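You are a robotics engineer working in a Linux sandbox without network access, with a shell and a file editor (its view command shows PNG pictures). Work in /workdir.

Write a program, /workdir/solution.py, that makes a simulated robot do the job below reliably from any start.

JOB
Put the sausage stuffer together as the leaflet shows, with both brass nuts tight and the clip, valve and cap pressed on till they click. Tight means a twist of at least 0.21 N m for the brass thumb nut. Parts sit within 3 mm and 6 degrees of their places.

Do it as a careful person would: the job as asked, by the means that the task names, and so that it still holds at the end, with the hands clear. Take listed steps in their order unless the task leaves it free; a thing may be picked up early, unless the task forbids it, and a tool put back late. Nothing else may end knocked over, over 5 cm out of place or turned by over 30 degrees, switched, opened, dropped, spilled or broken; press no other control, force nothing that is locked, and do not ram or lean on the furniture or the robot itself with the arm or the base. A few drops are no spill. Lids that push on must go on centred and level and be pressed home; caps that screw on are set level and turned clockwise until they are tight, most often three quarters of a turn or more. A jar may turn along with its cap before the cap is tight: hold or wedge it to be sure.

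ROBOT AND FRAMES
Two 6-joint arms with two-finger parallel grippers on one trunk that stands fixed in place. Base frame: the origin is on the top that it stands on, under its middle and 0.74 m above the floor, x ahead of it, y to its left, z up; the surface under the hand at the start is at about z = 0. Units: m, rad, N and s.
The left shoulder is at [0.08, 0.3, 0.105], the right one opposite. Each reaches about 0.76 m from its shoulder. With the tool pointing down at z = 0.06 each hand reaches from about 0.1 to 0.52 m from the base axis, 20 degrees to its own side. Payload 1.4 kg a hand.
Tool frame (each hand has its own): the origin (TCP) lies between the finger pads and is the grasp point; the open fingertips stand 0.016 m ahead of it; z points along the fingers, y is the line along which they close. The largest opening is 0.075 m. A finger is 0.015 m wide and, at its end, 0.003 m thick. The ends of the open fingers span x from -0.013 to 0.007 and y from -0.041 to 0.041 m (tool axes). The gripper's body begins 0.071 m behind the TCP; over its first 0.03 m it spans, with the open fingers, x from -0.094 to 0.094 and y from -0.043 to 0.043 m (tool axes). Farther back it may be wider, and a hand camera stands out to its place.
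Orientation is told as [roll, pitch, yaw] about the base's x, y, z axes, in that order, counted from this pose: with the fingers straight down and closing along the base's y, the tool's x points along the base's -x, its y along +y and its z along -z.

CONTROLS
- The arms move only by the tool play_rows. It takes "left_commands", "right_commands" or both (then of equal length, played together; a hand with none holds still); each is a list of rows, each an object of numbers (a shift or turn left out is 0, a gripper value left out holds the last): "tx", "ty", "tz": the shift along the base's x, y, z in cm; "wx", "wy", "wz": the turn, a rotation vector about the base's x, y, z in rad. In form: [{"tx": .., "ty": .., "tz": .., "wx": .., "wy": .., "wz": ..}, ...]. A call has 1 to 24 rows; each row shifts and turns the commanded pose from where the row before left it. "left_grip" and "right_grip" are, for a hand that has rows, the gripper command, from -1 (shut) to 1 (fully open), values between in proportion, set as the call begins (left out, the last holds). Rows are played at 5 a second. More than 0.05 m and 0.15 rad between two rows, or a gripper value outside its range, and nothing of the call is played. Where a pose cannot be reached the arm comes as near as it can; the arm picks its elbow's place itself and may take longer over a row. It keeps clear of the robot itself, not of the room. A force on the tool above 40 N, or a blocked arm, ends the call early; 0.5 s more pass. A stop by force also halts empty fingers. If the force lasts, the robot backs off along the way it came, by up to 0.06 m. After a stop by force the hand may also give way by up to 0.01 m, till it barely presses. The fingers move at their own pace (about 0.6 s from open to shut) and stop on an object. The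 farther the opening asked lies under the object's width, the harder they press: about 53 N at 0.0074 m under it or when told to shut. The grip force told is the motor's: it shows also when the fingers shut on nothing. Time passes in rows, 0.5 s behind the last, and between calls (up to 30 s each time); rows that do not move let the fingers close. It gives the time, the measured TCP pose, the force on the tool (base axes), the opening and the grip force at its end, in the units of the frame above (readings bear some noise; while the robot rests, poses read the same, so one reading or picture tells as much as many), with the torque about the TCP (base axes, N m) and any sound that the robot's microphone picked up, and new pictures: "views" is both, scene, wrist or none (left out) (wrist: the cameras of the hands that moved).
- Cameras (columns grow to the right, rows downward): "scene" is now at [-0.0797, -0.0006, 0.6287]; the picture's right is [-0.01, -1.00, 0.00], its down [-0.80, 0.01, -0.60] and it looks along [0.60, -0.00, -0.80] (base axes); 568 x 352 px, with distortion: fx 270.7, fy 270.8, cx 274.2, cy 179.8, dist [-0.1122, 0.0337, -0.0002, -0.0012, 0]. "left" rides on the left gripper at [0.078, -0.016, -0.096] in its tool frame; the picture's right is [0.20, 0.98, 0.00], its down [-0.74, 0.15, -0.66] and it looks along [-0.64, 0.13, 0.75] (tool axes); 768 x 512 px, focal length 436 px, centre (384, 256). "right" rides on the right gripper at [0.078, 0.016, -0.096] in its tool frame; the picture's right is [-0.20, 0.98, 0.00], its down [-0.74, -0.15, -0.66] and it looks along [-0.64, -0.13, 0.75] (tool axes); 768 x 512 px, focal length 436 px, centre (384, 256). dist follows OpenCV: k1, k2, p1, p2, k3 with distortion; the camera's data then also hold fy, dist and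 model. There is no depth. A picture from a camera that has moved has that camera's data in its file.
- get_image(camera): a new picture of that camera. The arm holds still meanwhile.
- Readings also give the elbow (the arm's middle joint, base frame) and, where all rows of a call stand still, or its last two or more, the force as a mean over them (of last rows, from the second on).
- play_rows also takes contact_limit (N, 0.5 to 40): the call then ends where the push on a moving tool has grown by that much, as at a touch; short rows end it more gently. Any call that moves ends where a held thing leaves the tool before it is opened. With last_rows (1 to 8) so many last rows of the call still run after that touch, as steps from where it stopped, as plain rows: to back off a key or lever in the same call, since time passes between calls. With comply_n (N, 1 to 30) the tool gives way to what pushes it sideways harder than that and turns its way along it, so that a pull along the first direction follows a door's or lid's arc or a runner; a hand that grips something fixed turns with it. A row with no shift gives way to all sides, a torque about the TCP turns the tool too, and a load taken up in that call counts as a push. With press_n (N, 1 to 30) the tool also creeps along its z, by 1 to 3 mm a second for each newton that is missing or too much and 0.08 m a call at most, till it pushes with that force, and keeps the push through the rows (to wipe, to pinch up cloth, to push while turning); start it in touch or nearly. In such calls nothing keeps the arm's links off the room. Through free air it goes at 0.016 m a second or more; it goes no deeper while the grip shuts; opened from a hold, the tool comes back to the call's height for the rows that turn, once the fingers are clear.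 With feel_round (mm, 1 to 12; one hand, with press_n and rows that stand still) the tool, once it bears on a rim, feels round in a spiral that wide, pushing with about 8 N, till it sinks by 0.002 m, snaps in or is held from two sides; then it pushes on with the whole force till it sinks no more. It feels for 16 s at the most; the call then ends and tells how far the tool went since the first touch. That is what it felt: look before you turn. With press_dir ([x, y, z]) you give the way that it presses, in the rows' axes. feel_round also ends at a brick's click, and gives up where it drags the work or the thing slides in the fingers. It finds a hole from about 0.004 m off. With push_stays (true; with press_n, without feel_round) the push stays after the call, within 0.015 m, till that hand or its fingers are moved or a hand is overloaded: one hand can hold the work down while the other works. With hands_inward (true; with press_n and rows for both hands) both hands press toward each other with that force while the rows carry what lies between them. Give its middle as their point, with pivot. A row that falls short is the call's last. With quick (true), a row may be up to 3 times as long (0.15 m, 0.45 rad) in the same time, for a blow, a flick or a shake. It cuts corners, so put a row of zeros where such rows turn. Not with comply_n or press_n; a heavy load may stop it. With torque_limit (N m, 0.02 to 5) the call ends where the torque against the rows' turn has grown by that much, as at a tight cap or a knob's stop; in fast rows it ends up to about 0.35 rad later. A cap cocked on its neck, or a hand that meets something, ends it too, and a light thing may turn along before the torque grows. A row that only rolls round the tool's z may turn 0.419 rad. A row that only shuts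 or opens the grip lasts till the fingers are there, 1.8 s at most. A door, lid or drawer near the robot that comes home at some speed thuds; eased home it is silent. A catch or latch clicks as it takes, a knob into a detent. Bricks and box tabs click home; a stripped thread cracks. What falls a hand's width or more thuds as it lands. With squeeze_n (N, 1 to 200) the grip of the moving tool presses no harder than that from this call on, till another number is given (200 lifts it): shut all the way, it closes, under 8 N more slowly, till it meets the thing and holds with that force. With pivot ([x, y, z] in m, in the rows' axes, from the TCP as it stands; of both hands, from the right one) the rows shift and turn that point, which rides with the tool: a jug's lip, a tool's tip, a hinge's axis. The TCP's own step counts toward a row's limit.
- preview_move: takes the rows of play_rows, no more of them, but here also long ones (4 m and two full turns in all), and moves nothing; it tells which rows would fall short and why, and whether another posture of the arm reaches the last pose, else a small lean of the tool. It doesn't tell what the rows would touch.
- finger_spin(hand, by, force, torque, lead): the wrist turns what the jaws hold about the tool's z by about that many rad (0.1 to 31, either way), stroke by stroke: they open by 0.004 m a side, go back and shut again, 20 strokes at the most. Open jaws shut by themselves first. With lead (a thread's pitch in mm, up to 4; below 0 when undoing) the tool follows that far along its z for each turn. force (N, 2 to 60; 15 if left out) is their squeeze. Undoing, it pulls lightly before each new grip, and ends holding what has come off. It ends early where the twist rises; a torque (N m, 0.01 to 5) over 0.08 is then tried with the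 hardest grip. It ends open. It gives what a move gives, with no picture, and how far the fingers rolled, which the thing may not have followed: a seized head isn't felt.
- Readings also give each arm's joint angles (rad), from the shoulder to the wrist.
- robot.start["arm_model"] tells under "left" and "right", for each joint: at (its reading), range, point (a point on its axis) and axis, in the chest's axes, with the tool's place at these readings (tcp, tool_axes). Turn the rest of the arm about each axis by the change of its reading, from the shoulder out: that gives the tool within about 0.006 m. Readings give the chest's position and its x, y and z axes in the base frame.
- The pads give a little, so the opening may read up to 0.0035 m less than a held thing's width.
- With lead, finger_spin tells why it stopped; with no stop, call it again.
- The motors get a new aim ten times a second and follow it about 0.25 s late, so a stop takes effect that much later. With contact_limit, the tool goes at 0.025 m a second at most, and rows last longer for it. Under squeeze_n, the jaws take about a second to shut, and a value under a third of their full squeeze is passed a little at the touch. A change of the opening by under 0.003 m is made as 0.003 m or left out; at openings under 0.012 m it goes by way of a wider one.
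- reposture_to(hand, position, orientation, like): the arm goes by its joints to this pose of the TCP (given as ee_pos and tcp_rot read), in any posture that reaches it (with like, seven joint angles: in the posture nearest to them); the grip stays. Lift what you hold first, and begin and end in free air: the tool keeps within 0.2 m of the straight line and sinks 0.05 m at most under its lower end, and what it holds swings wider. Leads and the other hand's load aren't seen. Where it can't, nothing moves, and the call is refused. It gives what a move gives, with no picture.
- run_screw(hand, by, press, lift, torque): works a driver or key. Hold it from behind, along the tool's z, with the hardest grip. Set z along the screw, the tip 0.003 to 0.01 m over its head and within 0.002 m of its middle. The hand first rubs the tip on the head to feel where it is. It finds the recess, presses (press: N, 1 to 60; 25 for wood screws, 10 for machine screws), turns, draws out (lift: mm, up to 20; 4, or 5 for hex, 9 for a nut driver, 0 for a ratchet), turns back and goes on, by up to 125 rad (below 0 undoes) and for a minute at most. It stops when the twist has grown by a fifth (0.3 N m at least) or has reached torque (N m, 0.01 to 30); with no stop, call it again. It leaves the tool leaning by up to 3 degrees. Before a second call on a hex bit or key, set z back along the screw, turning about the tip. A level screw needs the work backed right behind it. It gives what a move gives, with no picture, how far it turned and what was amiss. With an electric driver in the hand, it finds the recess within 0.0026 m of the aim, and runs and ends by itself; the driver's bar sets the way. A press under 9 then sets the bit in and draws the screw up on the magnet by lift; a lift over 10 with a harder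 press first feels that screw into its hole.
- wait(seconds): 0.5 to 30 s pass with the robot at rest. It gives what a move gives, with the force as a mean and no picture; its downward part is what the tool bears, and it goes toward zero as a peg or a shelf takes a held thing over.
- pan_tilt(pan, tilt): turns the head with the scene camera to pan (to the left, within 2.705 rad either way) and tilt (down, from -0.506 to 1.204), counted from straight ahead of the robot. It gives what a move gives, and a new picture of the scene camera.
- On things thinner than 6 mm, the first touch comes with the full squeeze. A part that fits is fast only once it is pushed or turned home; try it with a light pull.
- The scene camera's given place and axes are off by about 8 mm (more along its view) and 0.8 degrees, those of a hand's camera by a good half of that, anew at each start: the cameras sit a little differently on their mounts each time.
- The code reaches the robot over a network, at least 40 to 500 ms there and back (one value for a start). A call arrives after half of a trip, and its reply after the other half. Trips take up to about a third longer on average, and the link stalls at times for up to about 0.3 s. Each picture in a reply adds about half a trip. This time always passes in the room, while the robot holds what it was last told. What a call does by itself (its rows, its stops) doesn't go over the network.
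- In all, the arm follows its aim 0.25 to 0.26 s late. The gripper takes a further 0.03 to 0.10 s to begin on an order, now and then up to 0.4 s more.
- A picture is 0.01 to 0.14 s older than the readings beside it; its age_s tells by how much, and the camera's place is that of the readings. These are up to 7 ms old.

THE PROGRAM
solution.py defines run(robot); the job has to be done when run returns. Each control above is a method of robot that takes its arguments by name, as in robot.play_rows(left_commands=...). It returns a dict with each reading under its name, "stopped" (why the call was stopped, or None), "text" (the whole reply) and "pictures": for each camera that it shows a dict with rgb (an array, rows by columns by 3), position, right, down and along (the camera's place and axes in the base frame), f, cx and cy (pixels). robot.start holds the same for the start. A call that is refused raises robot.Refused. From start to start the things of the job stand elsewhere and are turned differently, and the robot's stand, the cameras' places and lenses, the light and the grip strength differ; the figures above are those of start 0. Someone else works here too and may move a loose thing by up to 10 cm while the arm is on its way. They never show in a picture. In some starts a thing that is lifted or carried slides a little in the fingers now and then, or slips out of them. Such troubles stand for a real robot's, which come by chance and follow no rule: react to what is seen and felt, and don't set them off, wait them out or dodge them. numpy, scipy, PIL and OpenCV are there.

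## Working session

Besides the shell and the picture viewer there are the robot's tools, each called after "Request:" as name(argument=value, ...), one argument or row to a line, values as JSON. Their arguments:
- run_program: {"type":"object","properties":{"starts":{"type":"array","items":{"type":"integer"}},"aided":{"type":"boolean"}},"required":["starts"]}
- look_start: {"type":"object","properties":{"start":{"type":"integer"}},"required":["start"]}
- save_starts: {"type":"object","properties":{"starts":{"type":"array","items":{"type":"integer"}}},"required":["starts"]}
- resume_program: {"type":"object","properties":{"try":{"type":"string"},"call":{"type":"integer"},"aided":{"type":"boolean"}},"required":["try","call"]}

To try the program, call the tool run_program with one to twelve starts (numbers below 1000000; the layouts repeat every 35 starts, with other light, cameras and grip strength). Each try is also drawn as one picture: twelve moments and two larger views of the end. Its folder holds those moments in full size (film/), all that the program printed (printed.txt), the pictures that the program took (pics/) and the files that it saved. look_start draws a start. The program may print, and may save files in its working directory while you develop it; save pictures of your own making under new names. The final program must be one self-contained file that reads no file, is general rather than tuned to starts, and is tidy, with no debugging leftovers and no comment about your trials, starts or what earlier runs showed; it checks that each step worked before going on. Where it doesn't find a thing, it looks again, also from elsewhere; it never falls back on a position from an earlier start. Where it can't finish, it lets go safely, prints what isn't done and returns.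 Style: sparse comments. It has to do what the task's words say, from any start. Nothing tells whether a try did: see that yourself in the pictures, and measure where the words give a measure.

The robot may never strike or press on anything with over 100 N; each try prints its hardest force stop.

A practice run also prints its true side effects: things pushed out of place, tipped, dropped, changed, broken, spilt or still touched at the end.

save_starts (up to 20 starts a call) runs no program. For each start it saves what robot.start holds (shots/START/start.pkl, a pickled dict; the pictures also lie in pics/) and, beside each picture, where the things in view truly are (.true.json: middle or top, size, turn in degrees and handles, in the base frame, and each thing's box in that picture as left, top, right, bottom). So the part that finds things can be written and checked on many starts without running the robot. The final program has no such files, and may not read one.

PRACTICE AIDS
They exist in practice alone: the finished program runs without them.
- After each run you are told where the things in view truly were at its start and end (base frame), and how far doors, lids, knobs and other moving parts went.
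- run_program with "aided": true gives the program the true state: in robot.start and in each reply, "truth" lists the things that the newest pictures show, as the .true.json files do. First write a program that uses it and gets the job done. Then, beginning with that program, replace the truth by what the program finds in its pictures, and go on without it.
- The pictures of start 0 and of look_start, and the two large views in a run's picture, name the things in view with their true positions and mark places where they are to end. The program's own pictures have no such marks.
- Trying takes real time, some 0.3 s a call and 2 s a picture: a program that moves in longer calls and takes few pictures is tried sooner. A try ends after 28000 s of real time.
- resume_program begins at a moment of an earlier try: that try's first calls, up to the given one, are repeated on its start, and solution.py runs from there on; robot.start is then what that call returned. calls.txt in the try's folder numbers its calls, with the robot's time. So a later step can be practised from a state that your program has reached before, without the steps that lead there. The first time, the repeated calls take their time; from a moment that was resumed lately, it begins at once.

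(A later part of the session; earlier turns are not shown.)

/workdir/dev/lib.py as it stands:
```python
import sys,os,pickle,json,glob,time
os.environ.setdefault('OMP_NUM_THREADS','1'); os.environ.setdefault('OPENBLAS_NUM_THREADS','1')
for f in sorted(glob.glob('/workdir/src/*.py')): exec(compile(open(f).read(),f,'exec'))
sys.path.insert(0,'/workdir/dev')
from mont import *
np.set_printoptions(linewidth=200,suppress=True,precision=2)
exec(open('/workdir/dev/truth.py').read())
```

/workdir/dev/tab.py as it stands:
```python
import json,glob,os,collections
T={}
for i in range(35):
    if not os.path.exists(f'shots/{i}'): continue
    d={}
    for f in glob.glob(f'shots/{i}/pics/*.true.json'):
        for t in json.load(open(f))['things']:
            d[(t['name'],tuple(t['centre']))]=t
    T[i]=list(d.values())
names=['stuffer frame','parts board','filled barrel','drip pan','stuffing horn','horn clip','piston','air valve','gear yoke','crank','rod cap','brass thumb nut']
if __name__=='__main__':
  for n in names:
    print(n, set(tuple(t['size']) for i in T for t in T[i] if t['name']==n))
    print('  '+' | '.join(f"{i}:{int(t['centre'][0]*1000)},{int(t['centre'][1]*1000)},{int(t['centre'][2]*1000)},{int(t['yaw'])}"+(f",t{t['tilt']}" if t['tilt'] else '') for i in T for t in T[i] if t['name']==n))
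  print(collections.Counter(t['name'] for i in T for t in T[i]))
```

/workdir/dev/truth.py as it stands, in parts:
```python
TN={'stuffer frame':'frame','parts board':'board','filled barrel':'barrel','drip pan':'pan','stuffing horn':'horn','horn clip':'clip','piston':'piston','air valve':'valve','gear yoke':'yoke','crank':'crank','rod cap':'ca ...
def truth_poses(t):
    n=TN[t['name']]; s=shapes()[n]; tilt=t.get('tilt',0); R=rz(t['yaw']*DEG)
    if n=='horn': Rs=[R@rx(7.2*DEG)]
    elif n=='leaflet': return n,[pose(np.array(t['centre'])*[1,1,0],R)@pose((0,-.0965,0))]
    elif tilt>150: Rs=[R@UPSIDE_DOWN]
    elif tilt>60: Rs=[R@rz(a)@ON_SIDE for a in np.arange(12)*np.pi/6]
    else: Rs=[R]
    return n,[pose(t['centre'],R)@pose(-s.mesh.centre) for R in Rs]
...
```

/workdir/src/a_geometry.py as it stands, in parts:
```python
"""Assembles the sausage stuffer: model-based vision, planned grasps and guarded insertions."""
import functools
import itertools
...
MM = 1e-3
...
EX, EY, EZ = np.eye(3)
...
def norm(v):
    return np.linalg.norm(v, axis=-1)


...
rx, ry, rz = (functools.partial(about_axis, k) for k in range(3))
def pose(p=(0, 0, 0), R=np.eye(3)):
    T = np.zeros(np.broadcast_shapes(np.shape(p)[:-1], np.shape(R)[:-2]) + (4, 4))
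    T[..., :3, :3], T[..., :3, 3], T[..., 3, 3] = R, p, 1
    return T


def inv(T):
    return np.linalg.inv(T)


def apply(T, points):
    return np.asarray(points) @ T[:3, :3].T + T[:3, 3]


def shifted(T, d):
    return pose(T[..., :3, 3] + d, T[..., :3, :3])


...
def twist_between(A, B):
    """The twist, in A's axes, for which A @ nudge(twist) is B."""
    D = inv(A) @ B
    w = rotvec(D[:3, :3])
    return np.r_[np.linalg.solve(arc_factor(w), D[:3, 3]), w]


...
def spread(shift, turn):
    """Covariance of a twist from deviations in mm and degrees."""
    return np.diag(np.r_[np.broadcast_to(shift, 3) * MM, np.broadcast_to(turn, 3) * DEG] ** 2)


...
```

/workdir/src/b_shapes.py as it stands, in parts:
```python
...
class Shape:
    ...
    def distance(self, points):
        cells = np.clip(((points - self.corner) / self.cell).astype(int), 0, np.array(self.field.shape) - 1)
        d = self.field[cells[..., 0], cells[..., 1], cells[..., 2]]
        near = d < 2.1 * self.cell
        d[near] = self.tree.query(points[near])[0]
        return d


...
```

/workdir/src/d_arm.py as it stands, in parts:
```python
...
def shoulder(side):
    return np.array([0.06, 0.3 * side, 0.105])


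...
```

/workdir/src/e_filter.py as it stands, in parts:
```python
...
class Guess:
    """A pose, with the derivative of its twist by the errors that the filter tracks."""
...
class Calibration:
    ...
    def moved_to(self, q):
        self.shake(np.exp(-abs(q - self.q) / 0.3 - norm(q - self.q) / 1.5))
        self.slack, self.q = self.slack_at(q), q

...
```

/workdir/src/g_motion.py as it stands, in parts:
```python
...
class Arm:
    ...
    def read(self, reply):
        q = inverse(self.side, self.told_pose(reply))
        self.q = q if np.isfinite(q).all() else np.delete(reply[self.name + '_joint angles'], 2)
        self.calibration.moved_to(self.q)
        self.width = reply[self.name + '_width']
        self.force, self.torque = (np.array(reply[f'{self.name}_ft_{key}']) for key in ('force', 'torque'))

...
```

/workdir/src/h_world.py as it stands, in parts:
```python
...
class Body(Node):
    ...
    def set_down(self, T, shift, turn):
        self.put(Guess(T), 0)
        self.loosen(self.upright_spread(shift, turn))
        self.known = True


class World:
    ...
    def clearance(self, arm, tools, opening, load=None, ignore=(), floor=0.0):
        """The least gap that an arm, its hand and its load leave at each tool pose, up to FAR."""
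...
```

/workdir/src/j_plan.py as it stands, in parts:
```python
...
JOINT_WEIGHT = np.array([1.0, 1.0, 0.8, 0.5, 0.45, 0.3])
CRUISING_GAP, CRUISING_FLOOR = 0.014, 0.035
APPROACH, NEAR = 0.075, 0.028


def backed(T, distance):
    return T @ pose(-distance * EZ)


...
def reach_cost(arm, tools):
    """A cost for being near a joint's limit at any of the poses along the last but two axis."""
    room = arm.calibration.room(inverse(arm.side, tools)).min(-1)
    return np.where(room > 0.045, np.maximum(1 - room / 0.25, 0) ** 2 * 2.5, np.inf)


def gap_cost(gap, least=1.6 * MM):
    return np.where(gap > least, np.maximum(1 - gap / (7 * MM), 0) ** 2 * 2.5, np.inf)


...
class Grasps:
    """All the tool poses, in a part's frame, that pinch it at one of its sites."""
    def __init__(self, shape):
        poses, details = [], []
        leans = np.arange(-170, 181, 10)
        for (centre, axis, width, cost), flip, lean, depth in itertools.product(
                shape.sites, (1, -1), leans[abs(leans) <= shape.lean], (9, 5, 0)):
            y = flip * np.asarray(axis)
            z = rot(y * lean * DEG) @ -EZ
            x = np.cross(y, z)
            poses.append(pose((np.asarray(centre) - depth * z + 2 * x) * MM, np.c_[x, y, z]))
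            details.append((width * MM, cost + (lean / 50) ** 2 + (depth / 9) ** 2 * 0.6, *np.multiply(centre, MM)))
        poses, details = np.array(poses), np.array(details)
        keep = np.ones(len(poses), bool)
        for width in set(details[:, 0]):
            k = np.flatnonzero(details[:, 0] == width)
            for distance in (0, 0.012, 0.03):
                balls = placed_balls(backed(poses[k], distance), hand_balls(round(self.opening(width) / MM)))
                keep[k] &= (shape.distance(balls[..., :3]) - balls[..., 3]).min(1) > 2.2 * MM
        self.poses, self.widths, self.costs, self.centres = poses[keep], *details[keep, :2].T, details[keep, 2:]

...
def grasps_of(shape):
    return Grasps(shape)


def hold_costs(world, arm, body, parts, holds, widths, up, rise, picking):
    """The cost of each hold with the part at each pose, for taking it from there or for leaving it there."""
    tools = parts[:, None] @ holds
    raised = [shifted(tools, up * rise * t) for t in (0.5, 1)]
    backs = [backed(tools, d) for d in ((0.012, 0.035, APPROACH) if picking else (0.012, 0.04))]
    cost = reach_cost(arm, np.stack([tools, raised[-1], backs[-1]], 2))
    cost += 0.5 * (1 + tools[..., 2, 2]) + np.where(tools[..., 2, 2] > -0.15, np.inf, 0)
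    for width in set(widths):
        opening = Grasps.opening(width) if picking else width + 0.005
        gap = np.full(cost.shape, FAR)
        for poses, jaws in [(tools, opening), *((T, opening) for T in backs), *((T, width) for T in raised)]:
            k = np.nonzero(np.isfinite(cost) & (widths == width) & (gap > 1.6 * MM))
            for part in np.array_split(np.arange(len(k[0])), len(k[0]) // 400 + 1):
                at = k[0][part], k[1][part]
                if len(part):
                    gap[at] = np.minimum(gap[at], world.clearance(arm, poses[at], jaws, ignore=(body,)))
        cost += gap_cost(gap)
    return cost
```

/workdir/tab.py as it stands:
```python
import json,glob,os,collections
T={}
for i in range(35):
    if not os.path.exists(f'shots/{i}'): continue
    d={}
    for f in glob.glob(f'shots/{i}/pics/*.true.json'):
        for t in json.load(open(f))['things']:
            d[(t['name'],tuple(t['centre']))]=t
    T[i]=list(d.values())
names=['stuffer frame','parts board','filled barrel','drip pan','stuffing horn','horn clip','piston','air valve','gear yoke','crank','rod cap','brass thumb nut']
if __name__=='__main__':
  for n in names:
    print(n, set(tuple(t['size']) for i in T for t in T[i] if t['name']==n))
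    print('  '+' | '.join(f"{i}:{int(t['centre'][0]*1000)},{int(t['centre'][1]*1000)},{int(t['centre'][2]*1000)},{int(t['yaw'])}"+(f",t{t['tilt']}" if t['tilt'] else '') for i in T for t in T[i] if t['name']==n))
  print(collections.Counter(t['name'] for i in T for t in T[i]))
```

```bash
cd /workdir; python3 - <<'E'
s=open('src/j_plan.py').read()
s=s[:s.index('def hold_costs(')]+'''class Holds:
    """What it costs to take or leave a part at some poses with each grasp; collisions are checked on demand."""

    def __init__(self, world, arm, body, parts, rise, picking, holds=None, widths=None):
        grasps = grasps_of(body.shape)
        self.world, self.arm, self.body, self.parts, self.rise, self.picking = world, arm, body, parts, rise, picking
        self.holds, self.widths = (grasps.poses, grasps.widths) if holds is None else (holds, widths)
        self.backs = (0.012, 0.035, APPROACH) if picking else (0.012, 0.04)
        down = -np.einsum('pi,hi->ph', parts[:, 2, :3], self.holds[:, :3, 2])
        self.cost, self.checked = np.full(down.shape, np.inf), np.zeros(down.shape, bool)
        rows, columns = np.nonzero(down > 0.15)
        tools = parts[rows] @ self.holds[columns]
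        stations = np.stack([tools, shifted(tools, rise), backed(tools, self.backs[-1])], 1)
        self.cost[rows, columns] = reach_cost(arm, stations) + 0.5 * (1 - down[rows, columns])

    def confirm(self, rows, columns):
        fresh = ~self.checked[rows, columns]
        for width in set(self.widths[columns[fresh]]):
            k = fresh & (self.widths[columns] == width)
            tools = self.parts[rows[k]] @ self.holds[columns[k]]
            opening = Grasps.opening(width) if self.picking else width + 0.006
            stations = [(backed(tools, d), opening) for d in (0, *self.backs)]
            stations += [(shifted(tools, t * self.rise), width) for t in (0.5, 1)]
            gap = np.full(len(tools), FAR)
            for poses, jaws in stations:
                left = gap > LEAST_GAP
                if left.any():
                    gap[left] = np.minimum(gap[left], self.world.clearance(self.arm, poses[left], jaws,
                                                                           ignore=(self.body,)))
            self.cost[rows[k], columns[k]] += gap_cost(gap)
        self.checked[rows, columns] = True


def cheapest(base, *ends):
    """The grasp that costs least at all ends together: its cost, its index and the pose to use at each end."""
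    while True:
        total = base + sum(end.cost.min(0) for end in ends)
        order = np.argsort(total)[:min(24, np.isfinite(total).sum())]
        if not len(order):
            return np.inf, None, None
        rows = [end.cost[:, order].argmin(0) for end in ends]
        if all(end.checked[r[0], order[0]] for end, r in zip(ends, rows)):
            return total[order[0]], order[0], [r[0] for r in rows]
        for end, r in zip(ends, rows):
            end.confirm(r, order)


def free_spots(world, body):
    """Places on the table, within easy reach, that leave room round a part."""
    spots = np.array(list(itertools.product(np.arange(0.14, 0.47, 0.02), np.arange(-0.38, 0.39, 0.02), [0.01])))
    room = np.min([norm(spots[:, :2] - shoulder(side)[:2]) - 0.11 for side in (1, -1)], 0)
    for other in world.bodies:
        if other.known and other is not body:
            room = np.minimum(room, cKDTree(apply(other.T, other.shape.cloud)[:, :2]).query(spots[:, :2])[0])
    spare, chosen = room - body.shape.mesh.radius, []
    for k in np.argsort(0.1 * abs(spots[:, 0] - 0.3) - np.minimum(spare, 0.05)):
        if spare[k] > 0.018 and all(norm(spots[k] - c) > 0.075 for c in chosen):
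            chosen.append(spots[k])
    return np.array(chosen[:12]).reshape(-1, 3) * (1, 1, 0)


def resting_poses(shape, spots, rests):
    poses = []
    for rest in rests:
        centred = shifted(rest, apply(rest, shape.mesh.centre) * (-1, -1, 0))
        turns = ALL_ROUND[:1] if shape.round and abs(rest[2, 2]) > 0.9 else ALL_ROUND[::2]
        poses += [pose(spot, R) @ centred for spot in spots for R in turns]
    return np.array(poses).reshape(-1, 4, 4)


def plan_transfer(world, body, seat, rise):
    """An arm and a hold that bring a part to its seat; else to a stopover on the table, which is given too."""
    shape, grasps = body.shape, grasps_of(body.shape)
    lift = lift_for(world, body)
    picks = [Holds(world, arm, body, body.T @ shape.alike, lift, True) for arm in world.arms]
    seats = [Holds(world, arm, body, seat @ shape.alike, rise, False) for arm in world.arms]

    def best_leg(starts, ends):
        legs = [(*cheapest(grasps.costs, start, end), start) for start, end in zip(starts, ends)]
        cost, grasp, rows, start = min(legs, key=lambda leg: leg[0])
        if grasp is None:
            return np.inf, None
        return cost, Hold(start.arm, shape.alike[rows[0]] @ grasps.poses[grasp], grasps.widths[grasp])

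    best_cost, hold = best_leg(picks, seats)
    plan = hold, None
    if best_cost < STOPOVER + 2:
        return plan
    rests = [T for T in shape.rests if shape.round or T is shape.rests[0]]
    stops = resting_poses(shape, free_spots(world, body), rests)
    first, second = np.full((2, len(stops)), np.inf)
    for pick, end in zip(picks, seats):
        for k, T in enumerate(stops):
            there = Holds(world, pick.arm, body, T @ shape.alike, 0.03 * EZ, True)
            there.cost[abs(there.parts[:, 2, :3] @ grasps.poses[:, :3, 1].T) > 0.3] = np.inf
            middle = there.cost.min(0) + grasps.costs
            first[k] = min(first[k], (middle + pick.cost.min(0)).min())
            second[k] = min(second[k], (middle + end.cost.min(0)).min())
    hope = first + np.minimum(second, 2 * STOPOVER + 10) + STOPOVER
    for k in np.argsort(hope)[:12]:
        if hope[k] < best_cost:
            there = [Holds(world, arm, body, stops[k] @ shape.alike, 0.03 * EZ, True) for arm in world.arms]
            cost, hold = best_leg(picks, there)
            cost += min(best_leg(there, seats)[0], 2 * STOPOVER + 10) + STOPOVER
            if cost < best_cost:
                best_cost, plan = cost, (hold, stops[k])
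    return plan


def lift_for(world, body):
    """How far a part has to go straight up to come free of where it is."""
    heights = np.arange(0.02, 0.11, 0.005)
    gaps = np.full(len(heights), FAR)
    cloud = apply(body.T, body.shape.cloud) + heights[:, None, None] * EZ
    for other in world.bodies:
        if other.known and other is not body and other.kind != 'leaflet':
            gaps = np.minimum(gaps, other.shape.distance(apply(inv(other.T), cloud)).min(1))
    return (heights[np.argmax(gaps > 6 * MM)] + 0.008) * EZ
'''
s=s.replace('''def gap_cost(gap, least=1.6 * MM):
    return np.where(gap > least,''','''def gap_cost(gap):
    return np.where(gap > LEAST_GAP,''')
s=s.replace("CRUISING_GAP, CRUISING_FLOOR = 0.014, 0.035\nAPPROACH, NEAR = 0.075, 0.028\n","CRUISING_GAP, CRUISING_FLOOR, LEAST_GAP = 0.014, 0.035, 0.0016\nAPPROACH, NEAR = 0.075, 0.028\nSTOPOVER = 2.5\n\nHold = collections.namedtuple('Hold', 'arm tool width')\n")
s=s.replace(", *np.multiply(centre, MM)))","))").replace("self.poses, self.widths, self.costs, self.centres = poses[keep], *details[keep, :2].T, details[keep, 2:]","self.poses, self.widths, self.costs = poses[keep], *details[keep].T")
open('src/j_plan.py','w').write(s)
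s=open('src/a_geometry.py').read()
s=s.replace("import functools","import collections\nimport functools"); open('src/a_geometry.py','w').write(s)
E
cat > src/k_steps.py <<'E'


# ---------------------------------------------------------------- the leaflet

class Step:
    """A part's seat on its parent, how far out of it the two first meet (mm) and the push that sends it home (N)."""

    def __init__(self, name, body, parent, seat, entry, push, way_out=EZ, clicks=False):
        self.name, self.body, self.parent, self.push, self.clicks = name, body, parent, push, clicks
        self.local, self.entry, self.way_out = pose(np.multiply(seat, MM)), entry * MM, way_out

    @property
    def seat(self):
        return self.parent.T @ self.local

    @property
    def out(self):
        return self.parent.T[:3, :3] @ self.way_out

    @property
    def rise(self):
        return self.out * (self.entry + 0.012)

    @property
    def height(self):
        return (self.body.T - self.seat)[:3, 3] @ self.out

    def error(self):
        """How far the part is from its seat, as a twist in the seat's axes."""
        twists = [twist_between(self.seat, self.body.T @ turn) for turn in self.body.shape.alike]
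        twist = min(twists, key=lambda t: norm(t[3:]))
        twist[5] *= not self.body.shape.round
        return twist


def leaflet_steps(world):
    frame, barrel, piston, yoke, rod = (world[kind] for kind in ('frame', 'barrel', 'piston', 'yoke', 'rod'))
    nuts = [body for body in world.bodies if body.kind == 'nut']
    return [Step('drip pan', world['pan'], frame, (0, -115, 14), 3.2, 5),
            Step('barrel', barrel, frame, (0, 0, 14), 12, 8),
            Step('horn', world['horn'], barrel, (0, -46, 20.5), 35.4, 5),
            Step('clip', world['clip'], barrel, (0, -48, 30.1), 8.9, 28, clicks=True),
            Step('piston', piston, barrel, (0, 0, 71), 24, 15),
            Step('valve', world['valve'], piston, VENT, 4.8, 28, clicks=True),
            Step('yoke', yoke, frame, (0, 0, 143.8), 27.2, 8),
            Step('first nut', nuts[0], frame, (-70, 0, 153.6), 17.7, 5),
            Step('second nut', nuts[1], frame, (70, 0, 153.6), 17.7, 5),
            Step('rod', rod, yoke, (0, 0, -41), 86, 8),
            Step('cap', world['cap'], rod, (0, 0, 116), 13, 28, clicks=True),
            Step('crank', world['crank'], yoke, (16, -45, 28.2), 23, 8, way_out=-EY)]
E
cat > dev/offline.py <<'E'
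exec(open('/workdir/dev/lib.py').read())
import tab
class Fake:
    class Refused(Exception): pass
    def __init__(s,st): s.start=pickle.load(open(f'/workdir/shots/{st}/start.pkl','rb'))
ALL=json.load(open('/workdir/dev/layouts.json')) if os.path.exists('/workdir/dev/layouts.json') else {}
def setup(st):
    w=World(Fake(st)); things=ALL.get(str(st)) or tab.T[st]
    for t in things:
        if t['name'] not in TN: continue
        n,Ws=truth_poses(t); b=[b for b in w.bodies if b.kind==n and not b.known]
        if b: b[0].set_down(Ws[st%len(Ws)],1,1)
    if not w['leaflet'].known: w['leaflet'].set_down(pose((.56,w['frame'].T[1,3],0),rz(-np.pi/2)),1,1)
    for a in w.arms: a.calibration.moved_to(np.array([-.5,-.35,1.2,1.2,1.57,0])); a.q=a.calibration.q
    return w
E
cat > dev/feas.py <<'E'
exec(open('/workdir/dev/offline.py').read())
for st in map(int,sys.argv[1:]):
    if st==28: continue
    w=setup(st); out=[]; t0=time.time()
    for s in leaflet_steps(w):
        b=s.body; txt=s.name.split()[-1][:4]
        if not b.known: txt+='?'
        else:
          for hop in range(3):
            hold,stop=plan_transfer(w,b,s.seat,s.rise)
            if hold is None: txt+=':FAIL'; break
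            txt+=':'+hold.arm.name[0].upper()+'%d'%(np.degrees(np.arccos(-hold.tool[2,2]))+.5)
            if stop is None: break
            b.set_down(stop,1,1); txt+='>'
        out.append(txt); b.put(Guess(s.seat),spread(1,1),s.parent); b.known=True
    print(st,' '.join(out),'%.0fs'%(time.time()-t0),flush=True)
E
(python3 dev/feas.py 0 1 2 3 7 12 > /tmp/a.txt 2>&1 & python3 dev/feas.py 14 24 26 27 31 33 > /tmp/b.txt 2>&1; wait); cat /tmp/a.txt /tmp/b.txt
```

```text
0 pan:L0>:L0>:L0> barr:L20 horn:L10>:L0>:L0> clip:L0>:L0>:L0> pist:L10 valv:FAIL yoke:L30 nut:R30 nut:R0>:L40>:L50 rod:L50 cap:R0>:R0>:R0> cran:R0>:R0>:R0> 87s
1 pan:FAIL barr:L20 horn:L10>:R30 clip:L0>:L0>:L0> pist:L0>:L0>:L0> valv:FAIL yoke:R0>:L40 nut:R10>:L30 nut:R0>:R40 rod:L50 cap:R0>:R0>:R0> cran:R0>:R0>:R0> 65s
2 pan:L0>:L0>:R0> barr:L20 horn:FAIL clip:L0>:R0>:R0> pist:L10>:L0>:L0> valv:FAIL yoke:L30 nut:L30 nut:L20 rod:L40 cap:FAIL cran:R0>:R0>:R40 25s
3 pan:L0>:L0>:L0> barr:L30 horn:L10>:L30 clip:L0>:L0>:L0> pist:L0>:L0>:L0> valv:FAIL yoke:L50 nut:L30 nut:R0>:R0>:R0> rod:L50 cap:R0>:R0>:R0> cran:R0>:R0>:R0> 82s
7 pan:L0>:L0>:L0> barr:L20 horn:L30 clip:L0>:L0>:L0> pist:FAIL valv:FAIL yoke:L30 nut:R30>:L30 nut:R30 rod:R50 cap:R0>:R0>:R0> cran:R0>:R0>:R0> 61s
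12 pan:L0>:L0>:L0> barr:L20 horn:L10>:L30 clip:L0>:L0>:L0> pist:L10>:L0>:L0> valv:FAIL yoke:R40 nut:R0>:L20 nut:R40 rod:R50 cap:R0>:R0>:R0> cran:R20>:L40 75s
14 pan:R0>:L0>:L0> barr:L20 horn:L10>:R0 clip:L0>:L0>:L0> pist:L10>:L0>:L0> valv:FAIL yoke:L50 nut:R20 nut:R20 rod:R40 cap:L0>:L0>:L0> cran? 53s
24 pan:L0>:L0>:L0> barr:L20 horn:L30 clip:L0>:R20 pist:FAIL valv:FAIL yoke:R0>:L30 nut:R0>:L20 nut:R0>:L20 rod:L40 cap:FAIL cran:R0>:R0>:R0> 39s
26 pan:L0>:R0>:R0> barr:L20 horn:L30 clip? pist:FAIL valv:FAIL yoke:L0>:L20 nut:R30>:L20 nut:R50>:L50 rod:L40 cap:L30 cran:R0>:R0>:R0> 25s
27 pan:L0>:L0>:L0> barr:L20>:L20 horn:L30 clip:L0>:L0>:L0> pist:L10>:L0>:L0> valv:FAIL yoke:R0>:L30 nut:R0>:L20 nut:R30 rod:R40 cap:R10>:R0>:R0> cran:R0>:R0>:R0> 64s
31 pan:L0>:L0>:L0> barr:L20 horn:L10>:L30 clip:L10>:L0>:L0> pist:FAIL valv:FAIL yoke:L40 nut:R90>:L50 nut:R30 rod:L50 cap:R10>:R0>:R0> cran:R0>:R0>:R0> 50s
33 pan:L10>:L0>:L0> barr:R30 horn:L10>:L30 clip:L20>:L0>:L0> pist:L0>:L0>:L0> valv:FAIL yoke:L40 nut:FAIL nut:R30 rod:L50 cap:R10>:R0>:R0> cran:R0>:R0>:R0> 54s
```

```bash
cd /workdir; ls -la . src dev; wc -l src/*.py
```

```text
.:
total 48
drwxr-xr-x  8 agent agent 4096 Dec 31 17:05 .
drwxr-xr-x 22 root  root  4096 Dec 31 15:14 ..
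drwxr-xr-x  3 agent agent 4096 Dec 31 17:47 dev
drwxr-xr-x  2 agent agent 4096 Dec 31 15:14 pics
drwxr-xr-x 12 agent agent 4096 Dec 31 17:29 runs
drwxr-xr-x 36 agent agent 4096 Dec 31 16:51 shots
-rw-r--r--  1 agent agent 5614 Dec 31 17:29 solution.py
drwxr-xr-x  2 agent agent 4096 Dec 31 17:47 src
drwxr-xr-x  3 agent agent 4096 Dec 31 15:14 start0
-rw-r--r--  1 agent agent  852 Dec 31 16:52 tab.py

dev:
total 96
drwxr-xr-x 3 agent agent 4096 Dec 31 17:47 .
drwxr-xr-x 8 agent agent 4096 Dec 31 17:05 ..
-rw-r--r-- 1 agent agent 5625 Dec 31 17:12 ba.py
-rw-r--r-- 1 agent agent 4382 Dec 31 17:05 base0.py
-rw-r--r-- 1 agent agent 2252 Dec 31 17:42 colours.py
-rw-r--r-- 1 agent agent  978 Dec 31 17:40 eng.py
-rw-r--r-- 1 agent agent  718 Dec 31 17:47 feas.py
-rw-r--r-- 1 agent agent 1717 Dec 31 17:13 fit_fingers.py
-rw-r--r-- 1 agent agent  892 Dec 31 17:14 fit_frame.py
-rw-r--r-- 1 agent agent 2407 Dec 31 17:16 fit_kin.py
-rw-r--r-- 1 agent agent 1932 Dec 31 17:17 fit_parts.py
-rw-r--r-- 1 agent agent 1933 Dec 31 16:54 fitfk.py
-rw-r--r-- 1 agent agent  377 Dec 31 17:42 lib.py
-rw-r--r-- 1 agent agent  743 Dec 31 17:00 mont.py
-rw-r--r-- 1 agent agent  777 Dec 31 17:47 offline.py
drwxr-xr-x 2 agent agent 4096 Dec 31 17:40 old
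-rw-r--r-- 1 agent agent 2307 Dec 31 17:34 params.json
-rw-r--r-- 1 agent agent 2130 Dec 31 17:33 params_log.json
-rw-r--r-- 1 agent agent 6049 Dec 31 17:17 shapes_p.py
-rw-r--r-- 1 agent agent  852 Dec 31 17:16 tab.py
-rw-r--r-- 1 agent agent 1340 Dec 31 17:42 truth.py

src:
total 96
drwxr-xr-x 2 agent agent  4096 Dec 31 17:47 .
drwxr-xr-x 8 agent agent  4096 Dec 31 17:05 ..
-rw-r--r-- 1 agent agent  8912 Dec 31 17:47 a_geometry.py
-rw-r--r-- 1 agent agent  7071 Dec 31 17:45 b_shapes.py
-rw-r--r-- 1 agent agent  4725 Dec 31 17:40 d_arm.py
-rw-r--r-- 1 agent agent  6131 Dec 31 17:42 e_filter.py
-rw-r--r-- 1 agent agent 15451 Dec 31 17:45 f_vision.py
-rw-r--r-- 1 agent agent  4628 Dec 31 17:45 g_motion.py
-rw-r--r-- 1 agent agent  6577 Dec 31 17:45 h_world.py
-rw-r--r-- 1 agent agent 12909 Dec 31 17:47 j_plan.py
-rw-r--r-- 1 agent agent  2234 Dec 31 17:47 k_steps.py
  240 src/a_geometry.py
  125 src/b_shapes.py
  101 src/d_arm.py
  155 src/e_filter.py
  274 src/f_vision.py
  106 src/g_motion.py
  135 src/h_world.py
  258 src/j_plan.py
   50 src/k_steps.py
 1444 total
```

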